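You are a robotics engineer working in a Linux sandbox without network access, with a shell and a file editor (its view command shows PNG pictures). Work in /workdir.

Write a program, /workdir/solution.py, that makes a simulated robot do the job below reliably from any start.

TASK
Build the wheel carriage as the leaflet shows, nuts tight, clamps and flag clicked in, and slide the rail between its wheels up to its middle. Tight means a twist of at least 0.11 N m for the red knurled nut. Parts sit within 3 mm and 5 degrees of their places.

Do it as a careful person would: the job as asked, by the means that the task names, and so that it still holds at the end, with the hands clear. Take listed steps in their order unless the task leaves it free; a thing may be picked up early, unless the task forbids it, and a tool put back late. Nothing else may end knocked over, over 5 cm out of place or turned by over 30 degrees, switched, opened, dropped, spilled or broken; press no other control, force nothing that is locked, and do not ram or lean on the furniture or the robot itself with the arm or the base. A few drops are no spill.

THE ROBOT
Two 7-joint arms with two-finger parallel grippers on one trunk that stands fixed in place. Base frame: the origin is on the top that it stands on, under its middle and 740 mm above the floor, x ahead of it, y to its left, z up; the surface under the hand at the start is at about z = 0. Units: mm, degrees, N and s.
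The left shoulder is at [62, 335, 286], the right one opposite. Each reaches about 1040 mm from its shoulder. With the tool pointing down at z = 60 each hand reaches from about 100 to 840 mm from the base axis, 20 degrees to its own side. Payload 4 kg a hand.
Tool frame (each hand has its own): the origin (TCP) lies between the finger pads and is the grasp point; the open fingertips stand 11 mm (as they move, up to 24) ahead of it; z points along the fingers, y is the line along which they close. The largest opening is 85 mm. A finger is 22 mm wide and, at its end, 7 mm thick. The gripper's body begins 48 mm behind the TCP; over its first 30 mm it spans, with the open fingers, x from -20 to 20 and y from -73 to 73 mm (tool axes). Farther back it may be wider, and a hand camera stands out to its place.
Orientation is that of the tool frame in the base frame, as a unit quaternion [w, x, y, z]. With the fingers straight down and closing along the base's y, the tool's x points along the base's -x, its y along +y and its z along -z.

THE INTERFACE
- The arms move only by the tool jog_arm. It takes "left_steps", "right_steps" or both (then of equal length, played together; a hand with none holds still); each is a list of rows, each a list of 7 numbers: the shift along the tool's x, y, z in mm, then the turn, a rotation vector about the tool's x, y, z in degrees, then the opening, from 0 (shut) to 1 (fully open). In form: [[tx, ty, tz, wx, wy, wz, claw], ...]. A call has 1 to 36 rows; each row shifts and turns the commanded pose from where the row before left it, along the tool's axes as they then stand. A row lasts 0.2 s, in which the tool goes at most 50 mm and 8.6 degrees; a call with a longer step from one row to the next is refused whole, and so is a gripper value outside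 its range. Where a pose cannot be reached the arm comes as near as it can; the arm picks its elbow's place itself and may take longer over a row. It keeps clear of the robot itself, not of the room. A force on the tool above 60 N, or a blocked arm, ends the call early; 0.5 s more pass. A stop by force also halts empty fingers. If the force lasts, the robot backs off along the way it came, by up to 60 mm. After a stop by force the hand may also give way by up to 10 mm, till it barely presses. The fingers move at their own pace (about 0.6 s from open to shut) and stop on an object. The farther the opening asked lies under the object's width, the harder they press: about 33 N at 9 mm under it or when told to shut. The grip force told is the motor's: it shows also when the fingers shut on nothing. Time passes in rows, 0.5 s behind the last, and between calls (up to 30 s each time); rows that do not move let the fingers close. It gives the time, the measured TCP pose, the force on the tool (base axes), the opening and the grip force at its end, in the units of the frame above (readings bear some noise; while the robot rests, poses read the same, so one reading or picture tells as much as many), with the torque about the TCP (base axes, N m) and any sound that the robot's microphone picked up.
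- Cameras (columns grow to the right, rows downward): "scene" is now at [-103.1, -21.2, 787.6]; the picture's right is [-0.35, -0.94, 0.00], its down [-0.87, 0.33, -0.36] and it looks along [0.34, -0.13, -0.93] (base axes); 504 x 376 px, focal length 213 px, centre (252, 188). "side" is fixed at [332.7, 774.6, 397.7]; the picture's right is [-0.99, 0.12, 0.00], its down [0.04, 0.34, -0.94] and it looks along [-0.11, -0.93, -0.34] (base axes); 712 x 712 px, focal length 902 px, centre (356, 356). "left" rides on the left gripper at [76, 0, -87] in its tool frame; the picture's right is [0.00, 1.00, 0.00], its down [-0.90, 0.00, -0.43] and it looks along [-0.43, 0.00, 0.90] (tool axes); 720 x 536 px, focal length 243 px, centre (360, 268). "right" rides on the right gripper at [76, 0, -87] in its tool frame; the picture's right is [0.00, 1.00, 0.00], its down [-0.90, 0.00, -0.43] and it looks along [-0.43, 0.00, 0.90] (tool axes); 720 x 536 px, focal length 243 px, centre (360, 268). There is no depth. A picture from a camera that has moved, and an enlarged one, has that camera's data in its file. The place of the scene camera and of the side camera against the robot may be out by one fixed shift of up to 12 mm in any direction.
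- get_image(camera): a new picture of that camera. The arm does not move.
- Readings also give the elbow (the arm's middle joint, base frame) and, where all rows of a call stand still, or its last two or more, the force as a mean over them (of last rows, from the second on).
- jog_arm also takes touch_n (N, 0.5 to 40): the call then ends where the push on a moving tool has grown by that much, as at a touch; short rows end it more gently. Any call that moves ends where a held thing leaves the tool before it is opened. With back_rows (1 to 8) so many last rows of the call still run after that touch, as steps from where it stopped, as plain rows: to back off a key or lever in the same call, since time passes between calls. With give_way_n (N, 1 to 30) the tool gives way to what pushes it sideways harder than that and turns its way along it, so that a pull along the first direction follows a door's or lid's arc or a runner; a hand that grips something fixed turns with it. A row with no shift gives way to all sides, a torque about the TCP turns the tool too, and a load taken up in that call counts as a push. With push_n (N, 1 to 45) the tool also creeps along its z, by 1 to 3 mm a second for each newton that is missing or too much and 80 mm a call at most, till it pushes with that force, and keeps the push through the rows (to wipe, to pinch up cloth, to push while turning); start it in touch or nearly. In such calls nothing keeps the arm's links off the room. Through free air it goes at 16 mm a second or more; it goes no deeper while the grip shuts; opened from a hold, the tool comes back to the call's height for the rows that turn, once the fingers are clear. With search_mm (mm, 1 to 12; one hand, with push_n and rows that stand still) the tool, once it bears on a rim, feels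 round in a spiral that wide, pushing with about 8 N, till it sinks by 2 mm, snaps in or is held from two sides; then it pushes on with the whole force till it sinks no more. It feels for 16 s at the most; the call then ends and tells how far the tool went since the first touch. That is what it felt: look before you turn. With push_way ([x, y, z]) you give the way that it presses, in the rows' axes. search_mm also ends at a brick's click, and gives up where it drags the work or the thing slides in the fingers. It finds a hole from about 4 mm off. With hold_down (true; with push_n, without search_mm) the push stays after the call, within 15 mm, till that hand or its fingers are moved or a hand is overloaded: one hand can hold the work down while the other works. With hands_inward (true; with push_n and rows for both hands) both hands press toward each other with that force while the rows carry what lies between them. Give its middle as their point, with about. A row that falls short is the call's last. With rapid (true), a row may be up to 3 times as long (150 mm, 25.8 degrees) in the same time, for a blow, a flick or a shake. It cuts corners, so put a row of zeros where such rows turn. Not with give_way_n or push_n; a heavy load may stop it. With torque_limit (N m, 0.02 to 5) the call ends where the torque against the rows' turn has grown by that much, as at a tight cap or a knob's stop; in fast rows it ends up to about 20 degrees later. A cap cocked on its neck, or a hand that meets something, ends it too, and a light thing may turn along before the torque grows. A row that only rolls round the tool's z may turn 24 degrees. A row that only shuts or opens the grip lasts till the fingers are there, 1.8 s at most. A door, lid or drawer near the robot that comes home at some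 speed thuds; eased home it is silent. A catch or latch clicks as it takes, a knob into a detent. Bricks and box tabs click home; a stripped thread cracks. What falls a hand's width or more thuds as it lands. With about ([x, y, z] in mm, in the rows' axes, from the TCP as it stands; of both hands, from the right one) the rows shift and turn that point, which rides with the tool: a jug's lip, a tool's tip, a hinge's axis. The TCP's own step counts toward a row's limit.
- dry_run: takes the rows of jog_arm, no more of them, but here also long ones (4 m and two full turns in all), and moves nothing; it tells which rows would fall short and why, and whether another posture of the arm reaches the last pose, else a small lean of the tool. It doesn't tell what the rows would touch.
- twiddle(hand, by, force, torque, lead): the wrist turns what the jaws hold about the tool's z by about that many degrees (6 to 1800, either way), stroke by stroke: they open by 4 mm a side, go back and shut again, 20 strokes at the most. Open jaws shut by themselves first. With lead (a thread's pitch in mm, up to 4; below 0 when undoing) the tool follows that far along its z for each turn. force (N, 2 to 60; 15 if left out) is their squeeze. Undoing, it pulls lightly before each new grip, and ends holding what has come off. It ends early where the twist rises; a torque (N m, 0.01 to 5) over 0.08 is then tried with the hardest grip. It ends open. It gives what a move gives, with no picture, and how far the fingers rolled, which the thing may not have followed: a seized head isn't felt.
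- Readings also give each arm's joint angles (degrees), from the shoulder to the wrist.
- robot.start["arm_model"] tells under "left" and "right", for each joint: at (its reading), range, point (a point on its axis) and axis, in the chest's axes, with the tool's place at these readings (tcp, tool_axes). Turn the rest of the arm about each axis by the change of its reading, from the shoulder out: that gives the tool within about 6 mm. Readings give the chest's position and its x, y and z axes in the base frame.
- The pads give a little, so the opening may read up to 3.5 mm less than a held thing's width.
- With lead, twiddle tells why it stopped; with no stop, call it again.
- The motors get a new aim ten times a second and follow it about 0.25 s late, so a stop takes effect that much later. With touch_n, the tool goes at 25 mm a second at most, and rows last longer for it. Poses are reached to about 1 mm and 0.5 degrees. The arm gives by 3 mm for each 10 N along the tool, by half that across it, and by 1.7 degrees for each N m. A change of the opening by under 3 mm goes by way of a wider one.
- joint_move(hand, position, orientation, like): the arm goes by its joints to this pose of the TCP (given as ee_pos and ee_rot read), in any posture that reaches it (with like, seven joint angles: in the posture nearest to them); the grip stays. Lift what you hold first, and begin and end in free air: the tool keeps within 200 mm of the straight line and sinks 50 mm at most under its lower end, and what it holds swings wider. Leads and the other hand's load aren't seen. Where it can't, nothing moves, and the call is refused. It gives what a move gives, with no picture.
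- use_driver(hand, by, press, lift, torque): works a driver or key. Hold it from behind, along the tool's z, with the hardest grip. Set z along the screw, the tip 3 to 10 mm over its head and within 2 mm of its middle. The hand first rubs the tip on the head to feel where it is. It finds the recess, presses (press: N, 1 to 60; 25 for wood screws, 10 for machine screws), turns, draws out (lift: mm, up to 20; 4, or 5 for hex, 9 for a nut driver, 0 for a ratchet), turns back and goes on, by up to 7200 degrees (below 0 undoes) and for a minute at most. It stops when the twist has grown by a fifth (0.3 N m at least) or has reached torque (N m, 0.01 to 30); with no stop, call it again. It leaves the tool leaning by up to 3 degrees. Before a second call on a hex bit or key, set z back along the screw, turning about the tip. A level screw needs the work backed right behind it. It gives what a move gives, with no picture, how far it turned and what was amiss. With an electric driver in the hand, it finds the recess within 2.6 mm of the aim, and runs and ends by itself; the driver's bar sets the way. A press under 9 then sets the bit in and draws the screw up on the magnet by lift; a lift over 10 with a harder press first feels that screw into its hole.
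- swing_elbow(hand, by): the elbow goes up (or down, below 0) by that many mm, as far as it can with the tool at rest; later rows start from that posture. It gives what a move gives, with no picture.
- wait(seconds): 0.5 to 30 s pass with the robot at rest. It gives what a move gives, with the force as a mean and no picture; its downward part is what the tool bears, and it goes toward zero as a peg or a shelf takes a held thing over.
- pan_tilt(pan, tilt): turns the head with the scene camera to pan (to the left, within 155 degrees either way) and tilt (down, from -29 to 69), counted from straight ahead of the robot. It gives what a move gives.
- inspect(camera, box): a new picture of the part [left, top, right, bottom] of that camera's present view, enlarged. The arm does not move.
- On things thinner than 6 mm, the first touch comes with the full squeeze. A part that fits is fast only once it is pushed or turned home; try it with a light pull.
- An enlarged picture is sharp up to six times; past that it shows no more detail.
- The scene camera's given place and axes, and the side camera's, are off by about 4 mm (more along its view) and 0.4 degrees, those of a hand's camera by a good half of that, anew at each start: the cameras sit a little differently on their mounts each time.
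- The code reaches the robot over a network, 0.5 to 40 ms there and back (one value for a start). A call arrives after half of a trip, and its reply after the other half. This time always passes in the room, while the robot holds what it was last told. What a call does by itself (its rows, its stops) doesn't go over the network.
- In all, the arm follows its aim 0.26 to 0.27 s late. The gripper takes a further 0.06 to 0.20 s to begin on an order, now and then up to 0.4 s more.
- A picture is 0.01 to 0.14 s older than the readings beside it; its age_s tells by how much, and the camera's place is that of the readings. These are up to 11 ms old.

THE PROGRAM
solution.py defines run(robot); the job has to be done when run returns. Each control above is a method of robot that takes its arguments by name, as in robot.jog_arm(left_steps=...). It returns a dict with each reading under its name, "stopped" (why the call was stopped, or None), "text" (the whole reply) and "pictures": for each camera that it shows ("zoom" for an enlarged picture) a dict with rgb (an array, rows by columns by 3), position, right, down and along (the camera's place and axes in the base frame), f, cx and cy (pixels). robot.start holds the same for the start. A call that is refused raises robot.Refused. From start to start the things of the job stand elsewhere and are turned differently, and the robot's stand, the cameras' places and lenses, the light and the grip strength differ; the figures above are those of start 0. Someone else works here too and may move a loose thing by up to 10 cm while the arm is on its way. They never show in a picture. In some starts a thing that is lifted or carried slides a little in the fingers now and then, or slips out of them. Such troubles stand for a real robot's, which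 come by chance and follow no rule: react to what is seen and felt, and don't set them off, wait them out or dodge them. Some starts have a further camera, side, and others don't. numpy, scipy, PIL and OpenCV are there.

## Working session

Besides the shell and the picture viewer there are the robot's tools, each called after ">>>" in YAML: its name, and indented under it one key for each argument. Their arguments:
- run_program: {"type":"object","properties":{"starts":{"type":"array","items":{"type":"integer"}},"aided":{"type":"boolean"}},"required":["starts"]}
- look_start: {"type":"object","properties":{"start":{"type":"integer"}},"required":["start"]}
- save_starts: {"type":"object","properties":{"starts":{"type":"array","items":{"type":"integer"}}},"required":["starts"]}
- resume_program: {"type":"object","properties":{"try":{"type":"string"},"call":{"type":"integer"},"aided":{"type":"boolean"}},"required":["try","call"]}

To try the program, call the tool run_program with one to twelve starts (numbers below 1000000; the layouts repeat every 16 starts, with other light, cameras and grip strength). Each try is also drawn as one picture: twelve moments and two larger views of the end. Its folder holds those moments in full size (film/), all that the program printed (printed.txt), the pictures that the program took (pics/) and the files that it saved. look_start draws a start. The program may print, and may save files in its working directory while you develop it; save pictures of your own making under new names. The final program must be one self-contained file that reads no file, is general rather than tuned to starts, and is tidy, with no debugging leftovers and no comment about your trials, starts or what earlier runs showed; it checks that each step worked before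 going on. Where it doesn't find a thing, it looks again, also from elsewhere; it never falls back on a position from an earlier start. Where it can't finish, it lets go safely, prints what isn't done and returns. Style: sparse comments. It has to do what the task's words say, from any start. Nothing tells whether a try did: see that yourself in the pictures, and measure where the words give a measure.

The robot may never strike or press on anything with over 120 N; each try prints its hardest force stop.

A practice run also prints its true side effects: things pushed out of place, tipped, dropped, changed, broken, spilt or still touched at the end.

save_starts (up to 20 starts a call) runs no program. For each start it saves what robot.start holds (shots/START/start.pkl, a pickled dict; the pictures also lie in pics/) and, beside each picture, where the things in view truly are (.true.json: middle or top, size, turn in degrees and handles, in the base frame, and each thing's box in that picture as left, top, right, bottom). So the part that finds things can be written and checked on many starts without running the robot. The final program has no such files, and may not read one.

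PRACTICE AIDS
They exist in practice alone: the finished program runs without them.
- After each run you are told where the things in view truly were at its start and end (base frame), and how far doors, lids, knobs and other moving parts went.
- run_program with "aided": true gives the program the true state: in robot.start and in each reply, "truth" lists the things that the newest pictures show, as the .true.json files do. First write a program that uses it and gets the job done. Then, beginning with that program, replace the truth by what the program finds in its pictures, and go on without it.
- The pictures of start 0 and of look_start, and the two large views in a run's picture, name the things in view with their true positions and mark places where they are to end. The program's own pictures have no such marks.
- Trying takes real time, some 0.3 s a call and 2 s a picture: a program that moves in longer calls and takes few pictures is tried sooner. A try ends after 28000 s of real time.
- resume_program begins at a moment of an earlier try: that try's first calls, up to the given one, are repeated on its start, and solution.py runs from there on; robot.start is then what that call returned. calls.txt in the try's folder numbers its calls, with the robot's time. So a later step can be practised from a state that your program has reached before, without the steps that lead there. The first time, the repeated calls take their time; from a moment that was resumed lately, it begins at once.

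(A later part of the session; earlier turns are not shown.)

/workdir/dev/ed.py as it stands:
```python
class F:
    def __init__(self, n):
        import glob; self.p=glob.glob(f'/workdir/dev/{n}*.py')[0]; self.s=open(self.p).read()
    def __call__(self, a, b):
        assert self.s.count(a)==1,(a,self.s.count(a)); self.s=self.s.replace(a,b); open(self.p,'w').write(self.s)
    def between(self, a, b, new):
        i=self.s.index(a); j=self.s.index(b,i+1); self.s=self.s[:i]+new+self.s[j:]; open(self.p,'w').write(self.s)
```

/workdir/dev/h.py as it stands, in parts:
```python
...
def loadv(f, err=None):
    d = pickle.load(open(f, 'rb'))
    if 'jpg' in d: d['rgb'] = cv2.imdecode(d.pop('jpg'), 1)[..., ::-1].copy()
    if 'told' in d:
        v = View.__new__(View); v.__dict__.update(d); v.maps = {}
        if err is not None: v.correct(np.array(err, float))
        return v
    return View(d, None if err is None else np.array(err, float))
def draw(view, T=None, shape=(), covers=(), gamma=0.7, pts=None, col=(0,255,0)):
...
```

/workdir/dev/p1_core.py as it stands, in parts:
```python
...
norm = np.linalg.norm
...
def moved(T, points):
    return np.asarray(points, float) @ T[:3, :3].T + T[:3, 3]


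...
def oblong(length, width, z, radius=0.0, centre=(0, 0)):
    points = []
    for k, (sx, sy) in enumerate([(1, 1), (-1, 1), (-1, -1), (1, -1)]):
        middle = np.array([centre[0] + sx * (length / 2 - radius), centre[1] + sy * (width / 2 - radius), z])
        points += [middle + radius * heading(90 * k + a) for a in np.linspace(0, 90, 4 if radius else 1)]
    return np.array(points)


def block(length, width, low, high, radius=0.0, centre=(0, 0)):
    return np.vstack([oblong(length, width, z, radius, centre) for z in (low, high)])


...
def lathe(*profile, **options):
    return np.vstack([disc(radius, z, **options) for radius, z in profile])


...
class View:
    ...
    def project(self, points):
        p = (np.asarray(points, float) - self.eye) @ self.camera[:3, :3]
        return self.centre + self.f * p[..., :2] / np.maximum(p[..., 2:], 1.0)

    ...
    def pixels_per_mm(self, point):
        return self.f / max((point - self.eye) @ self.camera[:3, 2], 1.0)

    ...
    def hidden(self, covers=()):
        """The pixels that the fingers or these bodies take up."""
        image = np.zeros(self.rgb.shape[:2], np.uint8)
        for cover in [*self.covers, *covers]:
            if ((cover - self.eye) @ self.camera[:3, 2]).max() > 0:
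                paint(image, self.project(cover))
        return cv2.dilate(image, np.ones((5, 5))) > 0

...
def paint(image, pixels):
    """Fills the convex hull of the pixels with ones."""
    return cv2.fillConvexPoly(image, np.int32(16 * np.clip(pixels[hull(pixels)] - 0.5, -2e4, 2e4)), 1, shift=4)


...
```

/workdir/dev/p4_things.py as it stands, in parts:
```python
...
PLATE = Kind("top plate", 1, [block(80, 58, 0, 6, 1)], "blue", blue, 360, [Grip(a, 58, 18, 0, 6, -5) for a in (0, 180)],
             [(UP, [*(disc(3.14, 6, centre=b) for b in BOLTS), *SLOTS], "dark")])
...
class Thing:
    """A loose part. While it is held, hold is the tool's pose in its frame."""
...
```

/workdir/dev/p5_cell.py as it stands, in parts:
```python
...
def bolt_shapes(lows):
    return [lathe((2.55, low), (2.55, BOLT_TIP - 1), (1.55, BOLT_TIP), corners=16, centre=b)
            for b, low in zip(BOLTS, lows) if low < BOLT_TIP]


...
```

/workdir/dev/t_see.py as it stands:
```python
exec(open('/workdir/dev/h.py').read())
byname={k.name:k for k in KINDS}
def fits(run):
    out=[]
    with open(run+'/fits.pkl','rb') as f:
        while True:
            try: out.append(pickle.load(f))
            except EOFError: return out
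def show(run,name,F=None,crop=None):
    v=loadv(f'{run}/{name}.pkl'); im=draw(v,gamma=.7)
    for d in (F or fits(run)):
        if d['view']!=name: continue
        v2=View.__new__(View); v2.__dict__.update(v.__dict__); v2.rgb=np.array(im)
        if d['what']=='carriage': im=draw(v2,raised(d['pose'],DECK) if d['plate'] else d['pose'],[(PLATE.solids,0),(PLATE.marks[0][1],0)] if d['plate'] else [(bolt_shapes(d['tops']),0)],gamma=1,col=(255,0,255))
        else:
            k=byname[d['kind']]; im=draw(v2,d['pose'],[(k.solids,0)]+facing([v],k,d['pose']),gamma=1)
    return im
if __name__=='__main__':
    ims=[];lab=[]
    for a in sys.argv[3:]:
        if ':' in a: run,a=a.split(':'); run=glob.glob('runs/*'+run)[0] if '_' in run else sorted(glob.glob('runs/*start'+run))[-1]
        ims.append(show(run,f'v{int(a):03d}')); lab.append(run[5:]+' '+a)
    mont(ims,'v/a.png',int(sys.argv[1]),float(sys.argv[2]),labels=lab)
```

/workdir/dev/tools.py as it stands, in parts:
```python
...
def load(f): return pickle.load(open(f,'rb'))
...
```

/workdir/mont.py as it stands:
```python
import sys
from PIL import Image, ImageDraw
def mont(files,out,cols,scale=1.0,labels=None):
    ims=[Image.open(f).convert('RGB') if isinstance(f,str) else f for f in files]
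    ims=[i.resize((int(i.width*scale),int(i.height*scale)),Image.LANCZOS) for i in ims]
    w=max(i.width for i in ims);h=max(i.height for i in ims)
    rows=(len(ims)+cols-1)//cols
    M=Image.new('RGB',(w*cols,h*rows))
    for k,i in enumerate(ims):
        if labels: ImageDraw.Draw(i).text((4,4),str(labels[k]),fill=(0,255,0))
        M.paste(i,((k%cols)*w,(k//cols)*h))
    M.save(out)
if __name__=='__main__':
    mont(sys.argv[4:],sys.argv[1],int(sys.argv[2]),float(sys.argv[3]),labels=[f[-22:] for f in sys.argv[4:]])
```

>>> run_program:
  starts: [4,7,8,10,0,12,6,15]
  aided: true

```text
start 4: the program ran to its end; ended at 96 s after 71 calls; force stops 0; side effects: none; picture: runs/030_start4/film.png
truly, at the start (base frame, mm): round spacer middle [267.0, -327.0, 5.0], turned 108.0 degrees; guide wheel middle [402.0, -134.0, 5.0], turned -60.0 degrees; round spacer middle [170.0, -61.0, 5.0], turned -84.0 degrees; round spacer middle [271.0, -199.0, 5.0], turned 150.0 degrees; guide wheel middle [328.0, -137.0, 5.0], turned -24.0 degrees; round spacer middle [377.0, 37.0, 5.0], turned -128.0 degrees; guide wheel middle [241.0, -57.0, 5.0], turned -48.0 degrees; round spacer middle [309.0, -207.0, 5.0], turned -101.0 degrees; hex spacer middle [512.0, -210.0, 5.0], turned -136.0 degrees; top plate middle [591.0, -333.0, 18.0], turned -33.0 degrees; slotted rail middle [476.0, -112.0, 10.0], turned -43.0 degrees; red knurled nut middle [380.0, -448.0, 6.0], turned -177.0 degrees; red knurled nut middle [418.0, -466.0, 6.0], turned -22.0 degrees; red knurled nut middle [551.0, -437.0, 6.0], turned -56.0 degrees; belt clamp middle [637.0, -382.0, 16.0], turned -33.0 degrees; belt clamp middle [666.0, -402.0, 16.0], turned -33.0 degrees
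truly, at the end (base frame, mm): round spacer middle [267.0, -327.0, 5.0], turned 108.0 degrees; guide wheel middle [402.0, -134.0, 5.0], turned -60.0 degrees; round spacer middle [170.0, -61.0, 5.0], turned -84.0 degrees; round spacer middle [271.0, -199.0, 5.0], turned 150.0 degrees; guide wheel middle [328.0, -137.0, 5.0], turned -24.0 degrees; round spacer middle [377.0, 37.0, 5.0], turned -128.0 degrees; guide wheel middle [241.0, -57.0, 5.0], turned -48.0 degrees; round spacer middle [309.0, -207.0, 5.0], turned -101.0 degrees; hex spacer middle [503.0, -267.0, 5.0], turned -139.0 degrees; top plate middle [591.0, -333.0, 18.0], turned -33.0 degrees; slotted rail middle [476.0, -112.0, 10.0], turned -43.0 degrees; red knurled nut middle [380.0, -448.0, 6.0], turned -177.0 degrees; red knurled nut middle [418.0, -466.0, 6.0], turned -22.0 degrees; red knurled nut middle [551.0, -437.0, 6.0], turned -56.0 degrees; belt clamp middle [637.0, -382.0, 16.0], turned -33.0 degrees; belt clamp middle [666.0, -402.0, 16.0], turned -33.0 degrees
Stopped: the hex spacer is not between the fingers. Not done: drop; drop; drop; drop; drop; drop.
71 calls 96 s; real 97 ['the hex spacer is not between the fingers']

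start 7: the program ran to its end; ended at 268 s after 211 calls; force stops 0; side effects: none; picture: runs/030_start7/film.png
truly, at the start (base frame, mm): round spacer middle [457.0, -346.0, 5.0], turned 21.0 degrees; guide wheel middle [251.0, -242.0, 5.0], turned -44.0 degrees; round spacer middle [274.0, -332.0, 5.0], turned 163.0 degrees; round spacer middle [422.0, -160.0, 5.0], turned 37.0 degrees; guide wheel middle [281.0, -87.0, 5.0], turned -73.0 degrees; round spacer middle [319.0, -151.0, 5.0], turned -112.0 degrees; guide wheel middle [204.0, -62.0, 5.0], turned -32.0 degrees; round spacer middle [361.0, -10.0, 5.0], turned -157.0 degrees; hex spacer middle [298.0, -307.0, 5.0], turned -59.0 degrees; top plate middle [535.0, -286.0, 18.0], turned -61.0 degrees; slotted rail middle [489.0, -106.0, 10.0], turned -41.0 degrees; red knurled nut middle [383.0, -411.0, 6.0], turned -67.0 degrees; red knurled nut middle [352.0, -371.0, 6.0], turned -13.0 degrees; red knurled nut middle [462.0, -510.0, 6.0], turned -49.0 degrees; belt clamp middle [553.0, -350.0, 16.0], turned -61.0 degrees; belt clamp middle [569.0, -381.0, 16.0], turned -61.0 degrees
truly, at the end (base frame, mm): round spacer middle [369.0, -230.0, 31.0], turned 38.0 degrees; guide wheel middle [363.0, -229.0, 21.0], turned -44.0 degrees; round spacer middle [274.0, -332.0, 5.0], turned 163.0 degrees; round spacer middle [404.0, -444.0, 6.0], turned 69.0 degrees; guide wheel middle [297.0, -325.0, 5.0], turned -23.0 degrees; round spacer middle [375.0, -250.0, 21.0], turned -103.0 degrees; guide wheel middle [204.0, -62.0, 5.0], turned -32.0 degrees; round spacer middle [361.0, -10.0, 5.0], turned -157.0 degrees; hex spacer middle [233.0, -62.0, 5.0], turned -169.0 degrees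; top plate middle [535.0, -286.0, 18.0], turned -61.0 degrees; slotted rail middle [489.0, -106.0, 10.0], turned -41.0 degrees; red knurled nut middle [383.0, -411.0, 6.0], turned -67.0 degrees; red knurled nut middle [352.0, -371.0, 6.0], turned -13.0 degrees; red knurled nut middle [462.0, -510.0, 6.0], turned -49.0 degrees; belt clamp middle [553.0, -350.0, 16.0], turned -61.0 degrees; belt clamp middle [569.0, -381.0, 16.0], turned -61.0 degrees
211 calls 268 s; real 270 []

start 8: the program ran to its end; ended at 354 s after 267 calls; force stops 0; side effects: none; picture: runs/030_start8/film.png
truly, at the start (base frame, mm): round spacer middle [390.0, 188.0, 5.0], turned -100.0 degrees; guide wheel middle [218.0, 168.0, 5.0], turned 149.0 degrees; round spacer middle [352.0, 8.0, 5.0], turned -62.0 degrees; round spacer middle [311.0, 214.0, 5.0], turned -20.0 degrees; guide wheel middle [323.0, 172.0, 5.0], turned -57.0 degrees; round spacer middle [154.0, 140.0, 5.0], turned 67.0 degrees; guide wheel middle [373.0, 248.0, 5.0], turned -60.0 degrees; round spacer middle [444.0, 273.0, 5.0], turned 169.0 degrees; hex spacer middle [382.0, 57.0, 5.0], turned 11.0 degrees; top plate middle [277.0, -187.0, 18.0], turned -88.0 degrees; slotted rail middle [434.0, 61.0, 10.0], turned -93.0 degrees; red knurled nut middle [216.0, -98.0, 6.0], turned -83.0 degrees; red knurled nut middle [161.0, -26.0, 6.0], turned -61.0 degrees; red knurled nut middle [184.0, -137.0, 6.0], turned -80.0 degrees; belt clamp middle [263.0, -253.0, 16.0], turned -88.0 degrees; belt clamp middle [264.0, -288.0, 16.0], turned -88.0 degrees
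truly, at the end (base frame, mm): round spacer middle [253.0, 194.0, 6.0], turned -97.0 degrees; guide wheel middle [120.0, 2.0, 5.0], turned 53.0 degrees; round spacer middle [267.0, -12.0, 21.0], turned 178.0 degrees; round spacer middle [260.0, 207.0, 6.0], turned 91.0 degrees; guide wheel middle [105.0, -25.0, 5.0], turned -47.0 degrees; round spacer middle [266.0, 32.0, 21.0], turned 67.0 degrees; guide wheel middle [294.0, 45.0, 11.0], turned 81.0 degrees; round spacer middle [444.0, 273.0, 5.0], turned 169.0 degrees; hex spacer middle [225.0, 9.0, 21.0], turned 30.0 degrees; top plate middle [277.0, -187.0, 18.0], turned -88.0 degrees; slotted rail middle [434.0, 61.0, 10.0], turned -93.0 degrees; red knurled nut middle [216.0, -98.0, 6.0], turned -83.0 degrees; red knurled nut middle [154.0, -26.0, 6.0], turned -62.0 degrees; red knurled nut middle [184.0, -137.0, 6.0], turned -80.0 degrees; belt clamp middle [263.0, -253.0, 16.0], turned -88.0 degrees; belt clamp middle [264.0, -288.0, 16.0], turned -88.0 degrees
267 calls 354 s; real 362 []

start 10: the program ran to its end; ended at 334 s after 257 calls; force stops 0; side effects: vc wheel on the floor; picture: runs/030_start10/film.png
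truly, at the start (base frame, mm): round spacer middle [198.0, -154.0, 5.0], turned -8.0 degrees; guide wheel middle [183.0, -85.0, 5.0], turned -80.0 degrees; round spacer middle [353.0, -103.0, 5.0], turned 144.0 degrees; round spacer middle [168.0, -283.0, 5.0], turned -165.0 degrees; guide wheel middle [261.0, -57.0, 5.0], turned -63.0 degrees; round spacer middle [420.0, -156.0, 5.0], turned -56.0 degrees; guide wheel middle [176.0, -17.0, 5.0], turned -82.0 degrees; round spacer middle [271.0, 92.0, 5.0], turned 28.0 degrees; hex spacer middle [220.0, 23.0, 5.0], turned 144.0 degrees; top plate middle [500.0, -222.0, 18.0], turned -52.0 degrees; slotted rail middle [408.0, -55.0, 10.0], turned -39.0 degrees; red knurled nut middle [379.0, -275.0, 6.0], turned -71.0 degrees; red knurled nut middle [443.0, -318.0, 6.0], turned -24.0 degrees; red knurled nut middle [475.0, -382.0, 6.0], turned -10.0 degrees; belt clamp middle [527.0, -283.0, 16.0], turned -52.0 degrees; belt clamp middle [549.0, -310.0, 16.0], turned -52.0 degrees
truly, at the end (base frame, mm): round spacer middle [308.0, -143.0, 21.0], turned -8.0 degrees; guide wheel middle [345.0, -210.0, 11.0], turned -77.0 degrees; round spacer middle [339.0, -174.0, 21.0], turned 99.0 degrees; round spacer middle [717.0, -851.0, 6.0], turned 132.0 degrees; guide wheel middle [307.0, -172.0, 21.0], turned -18.0 degrees; round spacer middle [250.0, -86.0, 6.0], turned -134.0 degrees; guide wheel middle [692.0, -1475.0, -728.0], turned -44.0 degrees; round spacer middle [271.0, 92.0, 5.0], turned 28.0 degrees; hex spacer middle [294.0, -188.0, 21.0], turned 135.0 degrees; top plate middle [500.0, -222.0, 18.0], turned -52.0 degrees; slotted rail middle [408.0, -55.0, 10.0], turned -39.0 degrees; red knurled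 nut middle [379.0, -275.0, 6.0], turned -71.0 degrees; red knurled nut middle [443.0, -318.0, 6.0], turned -24.0 degrees; red knurled nut middle [475.0, -382.0, 6.0], turned -10.0 degrees; belt clamp middle [527.0, -283.0, 16.0], turned -52.0 degrees; belt clamp middle [549.0, -310.0, 16.0], turned -52.0 degrees
257 calls 334 s; real 332 []

start 0: the program ran to its end; ended at 495 s after 338 calls; force stops 0; side effects: none; picture: runs/030_start0/film.png
truly, at the start (base frame, mm): round spacer middle [105.0, -145.0, 5.0], turned -13.0 degrees; guide wheel middle [204.0, 130.0, 5.0], turned 12.0 degrees; round spacer middle [368.0, -171.0, 5.0], turned -142.0 degrees; round spacer middle [150.0, 101.0, 5.0], turned -128.0 degrees; guide wheel middle [302.0, 150.0, 5.0], turned -77.0 degrees; round spacer middle [221.0, -101.0, 5.0], turned 37.0 degrees; guide wheel middle [197.0, 193.0, 5.0], turned -104.0 degrees; round spacer middle [298.0, 272.0, 5.0], turned -90.0 degrees; hex spacer middle [136.0, 154.0, 5.0], turned -16.0 degrees; top plate middle [267.0, -190.0, 18.0], turned -87.0 degrees; slotted rail middle [391.0, 28.0, 10.0], turned -95.0 degrees; red knurled nut middle [153.0, -44.0, 6.0], turned -106.0 degrees; red knurled nut middle [133.0, -90.0, 6.0], turned 38.0 degrees; red knurled nut middle [160.0, -203.0, 6.0], turned -102.0 degrees; belt clamp middle [254.0, -256.0, 16.0], turned -87.0 degrees; belt clamp middle [256.0, -291.0, 16.0], turned -87.0 degrees
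truly, at the end (base frame, mm): round spacer middle [76.0, 71.0, 5.0], turned -8.0 degrees; guide wheel middle [225.0, 10.0, 31.0], turned 12.0 degrees; round spacer middle [569.0, 468.0, 6.0], turned 41.0 degrees; round spacer middle [266.0, 32.0, 21.0], turned 172.0 degrees; guide wheel middle [267.0, -11.0, 31.0], turned -77.0 degrees; round spacer middle [267.0, -12.0, 21.0], turned 37.0 degrees; guide wheel middle [266.0, 33.0, 31.0], turned -104.0 degrees; round spacer middle [344.0, -204.0, 6.0], turned 123.0 degrees; hex spacer middle [225.0, 10.0, 21.0], turned -28.0 degrees; top plate middle [240.0, 9.0, 67.0], turned -89.0 degrees; slotted rail middle [391.0, 28.0, 10.0], turned -95.0 degrees; red knurled nut middle [153.0, -44.0, 6.0], turned -106.0 degrees; red knurled nut middle [133.0, -90.0, 6.0], turned 38.0 degrees; red knurled nut middle [160.0, -203.0, 6.0], turned -102.0 degrees; belt clamp middle [254.0, -256.0, 16.0], turned -87.0 degrees; belt clamp middle [256.0, -291.0, 16.0], turned -87.0 degrees
338 calls 495 s; real 547 []

start 12: the program ran to its end; ended at 397 s after 312 calls; force stops 0; side effects: none; picture: runs/030_start12/film.png
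truly, at the start (base frame, mm): round spacer middle [444.0, -392.0, 5.0], turned 106.0 degrees; guide wheel middle [162.0, -175.0, 5.0], turned -6.0 degrees; round spacer middle [321.0, -147.0, 5.0], turned 161.0 degrees; round spacer middle [357.0, -167.0, 5.0], turned -99.0 degrees; guide wheel middle [129.0, -68.0, 5.0], turned -138.0 degrees; round spacer middle [336.0, -14.0, 5.0], turned -169.0 degrees; guide wheel middle [208.0, -87.0, 5.0], turned -71.0 degrees; round spacer middle [165.0, -104.0, 5.0], turned 23.0 degrees; hex spacer middle [90.0, -1.0, 5.0], turned -150.0 degrees; top plate middle [472.0, -252.0, 18.0], turned -36.0 degrees; slotted rail middle [284.0, -40.0, 10.0], turned -39.0 degrees; red knurled nut middle [256.0, -380.0, 6.0], turned -43.0 degrees; red knurled nut middle [333.0, -291.0, 6.0], turned -51.0 degrees; red knurled nut middle [285.0, -361.0, 6.0], turned -45.0 degrees; belt clamp middle [515.0, -303.0, 16.0], turned -36.0 degrees; belt clamp middle [581.0, -345.0, 10.0], turned 37.0 degrees
truly, at the end (base frame, mm): round spacer middle [193.0, -242.0, 5.0], turned 99.0 degrees; guide wheel middle [259.0, -223.0, 31.0], turned -6.0 degrees; round spacer middle [304.0, -209.0, 21.0], turned 116.0 degrees; round spacer middle [273.0, -178.0, 21.0], turned -98.0 degrees; guide wheel middle [272.0, -179.0, 31.0], turned -154.0 degrees; round spacer middle [319.0, -93.0, 6.0], turned -126.0 degrees; guide wheel middle [304.0, -209.0, 31.0], turned -70.0 degrees; round spacer middle [306.0, -255.0, 11.0], turned 32.0 degrees; hex spacer middle [258.0, -223.0, 21.0], turned -165.0 degrees; top plate middle [273.0, -214.0, 67.0], turned -45.0 degrees; slotted rail middle [284.0, -40.0, 10.0], turned -39.0 degrees; red knurled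 nut middle [256.0, -380.0, 6.0], turned -43.0 degrees; red knurled nut middle [333.0, -291.0, 6.0], turned -51.0 degrees; red knurled nut middle [285.0, -361.0, 6.0], turned -45.0 degrees; belt clamp middle [515.0, -303.0, 16.0], turned -36.0 degrees; belt clamp middle [581.0, -345.0, 10.0], turned 37.0 degrees
312 calls 397 s; real 431 []

start 6: the program ran to its end; ended at 508 s after 411 calls; force stops 0; side effects: none; picture: runs/030_start6/film.png
truly, at the start (base frame, mm): round spacer middle [265.0, -49.0, 5.0], turned 110.0 degrees; guide wheel middle [319.0, -151.0, 5.0], turned -171.0 degrees; round spacer middle [519.0, -218.0, 5.0], turned 11.0 degrees; round spacer middle [107.0, -94.0, 5.0], turned -51.0 degrees; guide wheel middle [254.0, -137.0, 5.0], turned 147.0 degrees; round spacer middle [90.0, -172.0, 5.0], turned -26.0 degrees; guide wheel middle [231.0, -91.0, 5.0], turned -45.0 degrees; round spacer middle [432.0, -254.0, 5.0], turned 153.0 degrees; hex spacer middle [252.0, -234.0, 5.0], turned -166.0 degrees; top plate middle [496.0, -410.0, 18.0], turned -29.0 degrees; slotted rail middle [415.0, -145.0, 10.0], turned -50.0 degrees; red knurled nut middle [228.0, -445.0, 6.0], turned 39.0 degrees; red knurled nut middle [374.0, -393.0, 6.0], turned -75.0 degrees; red knurled nut middle [312.0, -438.0, 6.0], turned -83.0 degrees; belt clamp middle [545.0, -456.0, 16.0], turned -29.0 degrees; belt clamp middle [576.0, -473.0, 16.0], turned -29.0 degrees
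truly, at the end (base frame, mm): round spacer middle [328.0, -294.0, 41.0], turned 109.0 degrees; guide wheel middle [329.0, -294.0, 31.0], turned -171.0 degrees; round spacer middle [343.0, -249.0, 21.0], turned -4.0 degrees; round spacer middle [343.0, -249.0, 41.0], turned -52.0 degrees; guide wheel middle [373.0, -281.0, 31.0], turned 147.0 degrees; round spacer middle [374.0, -280.0, 41.0], turned -27.0 degrees; guide wheel middle [343.0, -249.0, 31.0], turned -47.0 degrees; round spacer middle [373.0, -280.0, 21.0], turned 153.0 degrees; hex spacer middle [328.0, -294.0, 21.0], turned -165.0 degrees; top plate middle [343.0, -279.0, 49.0], turned -45.0 degrees; slotted rail middle [415.0, -145.0, 10.0], turned -50.0 degrees; red knurled nut middle [228.0, -445.0, 6.0], turned 39.0 degrees; red knurled nut middle [392.0, -477.0, 6.0], turned -90.0 degrees; red knurled nut middle [343.0, -428.0, 6.0], turned -158.0 degrees; belt clamp middle [545.0, -456.0, 16.0], turned -29.0 degrees; belt clamp middle [576.0, -473.0, 16.0], turned -29.0 degrees
Stopped: the red knurled nut cannot be taken the right way up. Not done: drop; drop; drop; drop; drop; drop.
411 calls 508 s; real 649 ['knurled nut cannot be taken the right way up']

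start 15: the program ran to its end; ended at 536 s after 420 calls; force stops 0; side effects: none; picture: runs/030_start15/film.png
truly, at the start (base frame, mm): round spacer middle [375.0, -1.0, 5.0], turned -12.0 degrees; guide wheel middle [420.0, 297.0, 5.0], turned 32.0 degrees; round spacer middle [375.0, 333.0, 5.0], turned -62.0 degrees; round spacer middle [367.0, 283.0, 5.0], turned -127.0 degrees; guide wheel middle [461.0, 192.0, 5.0], turned -111.0 degrees; round spacer middle [587.0, 277.0, 5.0], turned -10.0 degrees; guide wheel middle [537.0, 265.0, 5.0], turned -170.0 degrees; round spacer middle [583.0, 376.0, 5.0], turned -41.0 degrees; hex spacer middle [243.0, 305.0, 5.0], turned 155.0 degrees; top plate middle [259.0, 54.0, 18.0], turned -156.0 degrees; slotted rail middle [487.0, 125.0, 10.0], turned -122.0 degrees; red knurled nut middle [165.0, 195.0, 6.0], turned -152.0 degrees; red knurled nut middle [216.0, 154.0, 6.0], turned -154.0 degrees; red knurled nut middle [122.0, 124.0, 6.0], turned -128.0 degrees; belt clamp middle [193.0, 42.0, 16.0], turned -156.0 degrees; belt clamp middle [161.0, 28.0, 16.0], turned -156.0 degrees
truly, at the end (base frame, mm): round spacer middle [308.0, 202.0, 41.0], turned -14.0 degrees; guide wheel middle [321.0, 157.0, 31.0], turned 32.0 degrees; round spacer middle [352.0, 189.0, 21.0], turned -64.0 degrees; round spacer middle [321.0, 157.0, 21.0], turned -142.0 degrees; guide wheel middle [308.0, 202.0, 31.0], turned -111.0 degrees; round spacer middle [321.0, 157.0, 41.0], turned -11.0 degrees; guide wheel middle [353.0, 188.0, 31.0], turned -170.0 degrees; round spacer middle [353.0, 188.0, 41.0], turned -41.0 degrees; hex spacer middle [307.0, 202.0, 21.0], turned 165.0 degrees; top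 plate middle [322.0, 188.0, 49.0], turned -136.0 degrees; slotted rail middle [487.0, 125.0, 10.0], turned -122.0 degrees; red knurled nut middle [165.0, 195.0, 6.0], turned -152.0 degrees; red knurled nut middle [370.0, 88.0, 6.0], turned 131.0 degrees; red knurled nut middle [122.0, 124.0, 6.0], turned -128.0 degrees; belt clamp middle [193.0, 42.0, 16.0], turned -156.0 degrees; belt clamp middle [161.0, 28.0, 16.0], turned -156.0 degrees
Stopped: the red knurled nut cannot be taken the right way up. Not done: drop; drop; drop; drop; drop; drop.
420 calls 536 s; real 647 ['knurled nut cannot be taken the right way up']
```

```bash
cd /workdir
for s in 7 8 10 0 12; do echo == $s; grep -E "DROP|dropview" runs/030_start$s/log.txt | awk '{$1="";$2="";printf "%s;", $0}'; echo; done; python3 - <<'E'
exec(open('/workdir/dev/h.py').read())
ims=[];lab=[]
for s in (7,8,10,0,12):
    fs=sorted(glob.glob(f'runs/030_start{s}/dropv*.pkl'))
    for f in (fs[-2:] if s in (0,12) else fs[-1:]):
        n=int(f[-7:-4])
        for m in ((n-1,n) if s not in (0,12) else (n-1,)):
            ims.append(draw(loadv(f'runs/030_start{s}/v{m:03d}.pkl'))); lab.append(f'{s} {m}')
mont(ims,'v/a.png',4,0.65,labels=lab)
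E
```

```text
== 7
  DROP hex spacer [-50.4 19.2 86.9];  dropview v020;  dropview v021;  DROP round spacer [53. 22.6 87.1];  dropview v024;  dropview v025;  DROP round spacer [ 1.4 -6.7 88.3];  dropview v028;  dropview v029;  DROP guide wheel [-21.2 -0.2 87. ];  dropview v032;  dropview v033;  DROP guide wheel [ 29.3 -33.9 88.3];  dropview v036;  dropview v037;  DROP round spacer [-16.3 3. 87.8];  dropview v040;  dropview v041;
== 8
  DROP guide wheel [ -2.1 -18.9 82. ];  dropview v029;  dropview v030;  DROP guide wheel [ 35.9 -46.2 88.8];  dropview v033;  dropview v034;  DROP round spacer [-53.2 6.7 87.8];  dropview v037;  dropview v038;  DROP guide wheel [-17. 29.5 87.7];  dropview v041;  dropview v042;  DROP round spacer [-55.4 12.4 87.7];  dropview v045;  dropview v046;
== 10
  DROP guide wheel [ -0.7 -14.2 86.1];  dropview v029;  dropview v030;  DROP guide wheel [53.4 2.5 87. ];  dropview v033;  dropview v034;  DROP round spacer [-25.4 23. 88.1];  dropview v037;  dropview v038;  DROP guide wheel [ 47.1 -39.1 88. ];  dropview v041;  dropview v042;  DROP round spacer [26.9 18.9 79.6];  dropview v045;  dropview v046;
== 0
  DROP round spacer [ -3. -27.8 73. ];  dropview v037;  dropview v038;  DROP round spacer [-27.3 21.3 87.5];  dropview v041;  dropview v042;  DROP round spacer [51.3 24.7 88.3];  dropview v045;  dropview v046;  DROP top plate [ 1.1 -5.7 83. ];  dropview v049;  dropview v050;
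== 12
  DROP round spacer [55.9 -8.9 88.8];  dropview v041;  dropview v042;  DROP round spacer [-28.5 29.2 89.2];  dropview v045;  dropview v046;  DROP round spacer [-23.1 16.9 84.7];  dropview v049;  dropview v050;  DROP top plate [ 3.5 -3.7 80.8];  dropview v053;  dropview v054;
```

View /workdir/v/a.png

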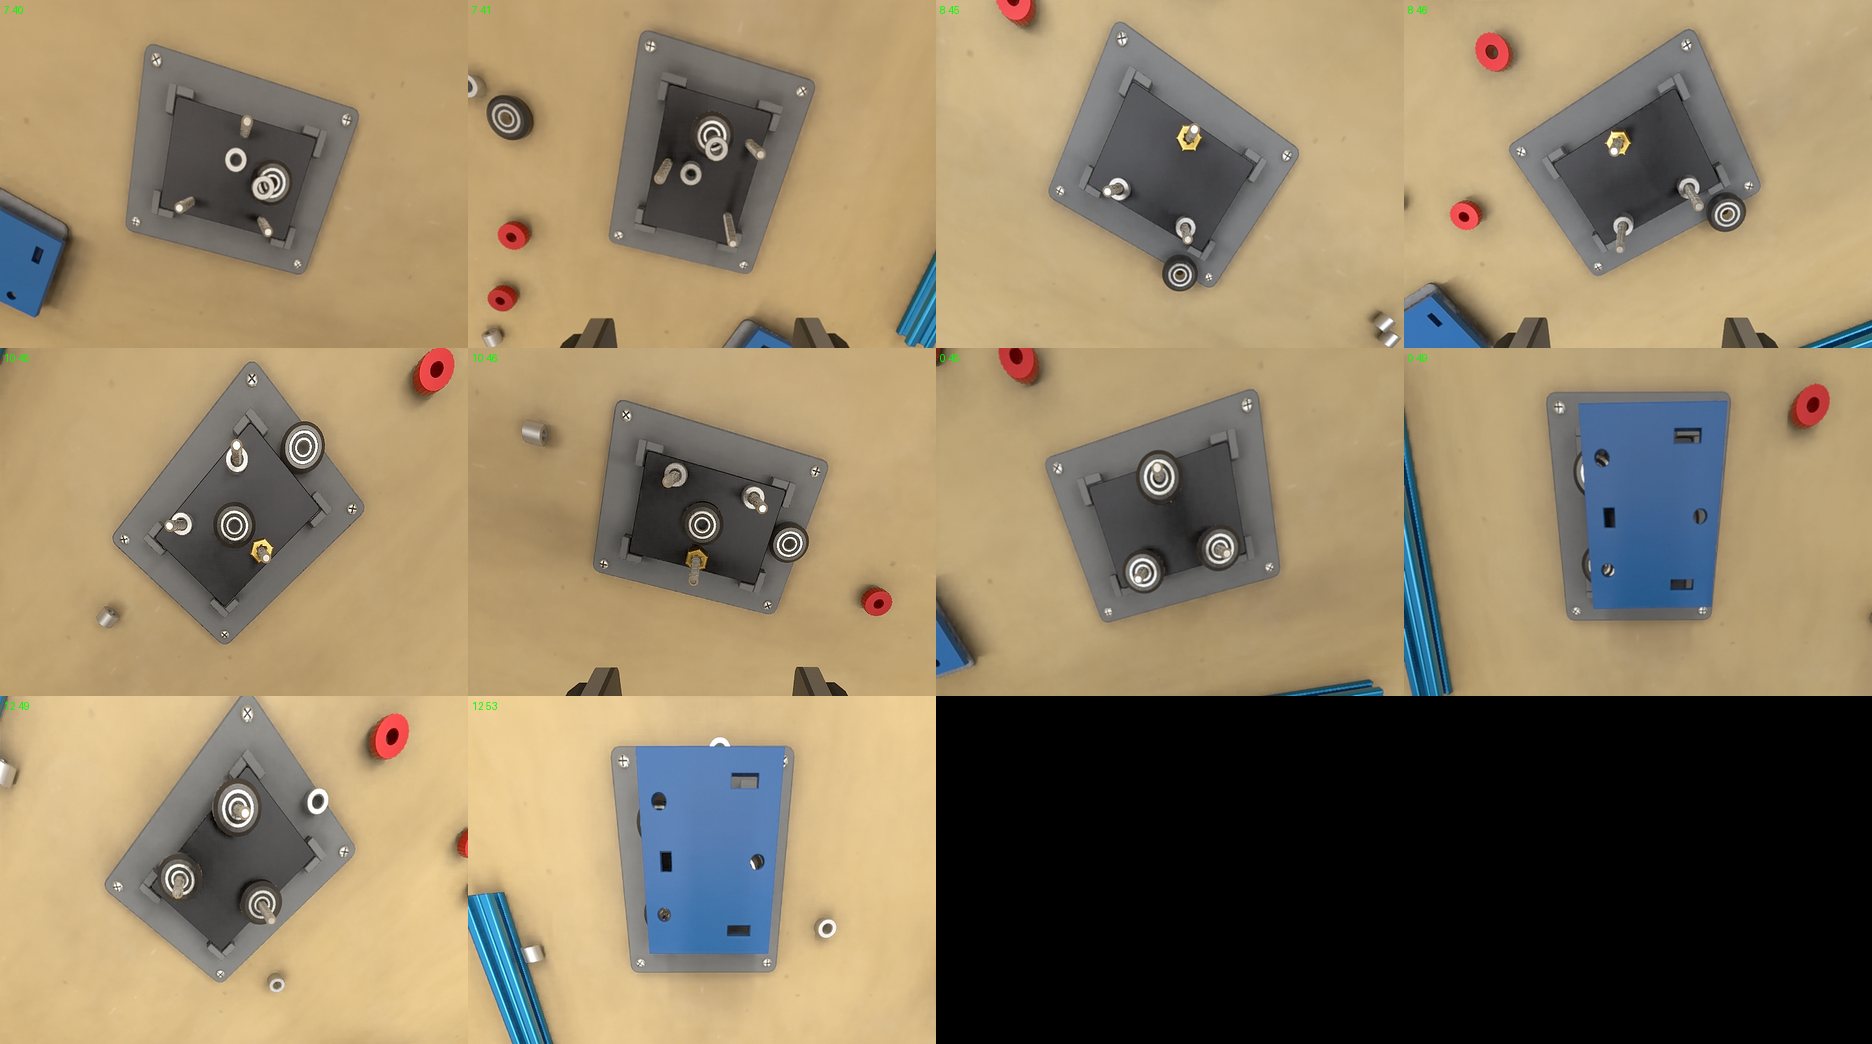

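```bash
cd /workdir && cp -r dev dev_bak_0430 && python3 - <<'E'
exec(open('dev/ed.py').read())
f=F('p1')
f('''    def flat(self, frame, half, step):''','''    def erase(self, layers, rim):
        """Paints known bodies over with the bench's colour, from the bottom up, as (body, whether it is plain).

        What stands out from a plain body stays, on a dark one with a rim (mm) round it.
        """
        scale = self.pixels_per_mm(layers[0][0].mean(0))
        tint, shown = tints(cv2.GaussianBlur(self.rgb, (0, 0), 0.9)), ~self.hidden()
        owner, keep = np.full(shown.shape, -1), np.ones(shown.shape, np.uint8)
        for k, (body, _) in enumerate(layers):
            owner[cv2.dilate(paint(np.zeros_like(keep), self.project(body)), blob(scale)) > 0] = k
        for k, (_, plain) in enumerate(layers):
            keep[owner == k] = 0
            if plain and (own := shown & (owner == k)).any():
                low, usual, high = np.percentile(tint[own], [15, 50, 80], axis=0)
                odd = (tint[..., 2] > high[2] + 0.22) | (tint[..., 2] < low[2] - 0.3) & (usual[2] > self.bench[2] - 1.1)
                keep[own] = (odd | (norm((tint - usual)[..., :2], axis=-1) > 0.25))[own]
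        keep = cv2.morphologyEx(cv2.morphologyEx(keep, cv2.MORPH_CLOSE, blob(scale)), cv2.MORPH_OPEN, blob(1.5 * scale))
        light = np.uint8(keep & (owner >= 0) & (tint[..., 2] > self.bench[2] - 0.6))
        keep |= cv2.dilate(light, blob(rim * scale)) & (tint[..., 2] < self.bench[2] - 0.9)
        r, y, mean = self.bench
        bench = np.exp(mean + np.array([2 * r + y, y - r, -r - 2 * y]) / 3) - 6
        self.rgb, self.maps = np.where(keep[..., None], self.rgb, np.uint8(bench)), {}

    def flat(self, frame, half, step):''')
f('''def tints(rgb):''','''def blob(radius):
    return cv2.getStructuringElement(cv2.MORPH_ELLIPSE, (2 * int(radius + 0.5) + 1,) * 2)


def tints(rgb):''')
E
cat > dev/t_er.py <<'E'
exec(open('/workdir/dev/t_see.py').read().split("if __name__")[0])
def layers(d):
    C=d['carriage']; built=[Thing(byname[n],C@T) for n,T in d['built']]
    L=[(moved(d['jig'],block(123.4,99.3,0,5.2,4)),True),(moved(C,block(90,68,5,16)),True),(moved(C,oblong(78,56,16)),True)]
    L+=[(moved(d['jig'],lathe((3.3,5),(2.5,7),centre=(a*55.5,b*43.3))),False) for a in (1,-1) for b in (1,-1)]
    L+=[(b,t.kind is PLATE) for t in built for b in t.bodies]
    L+=[(moved(C,b),False) for b in bolt_shapes(d['tops'])]
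    return L
def cases():
    for s in (7,8,10,0,12):
        for f in sorted(glob.glob(f'runs/030_start{s}/dropv*.pkl')):
            n=int(f[-7:-4]); d=pickle.load(open(f,'rb'))
            yield s,n,d,[loadv(f'runs/030_start{s}/v{m:03d}.pkl') for m in (n-1,n)]
if __name__=='__main__':
    ims=[];lab=[]
    for s,n,d,vs in cases():
        if (s,n) in [(7,29),(7,41),(8,42),(10,46),(0,46),(12,42),(12,50)]:
            for v in vs:
                v.erase(layers(d),4*(d['kind']=='guide wheel' or s==10)); ims.append(draw(v)); lab.append(f'{s} {n}')
    mont(ims,'v/a.png',4,0.65,labels=lab)
E
python3 dev/t_er.py
```

```text
(no output)
```

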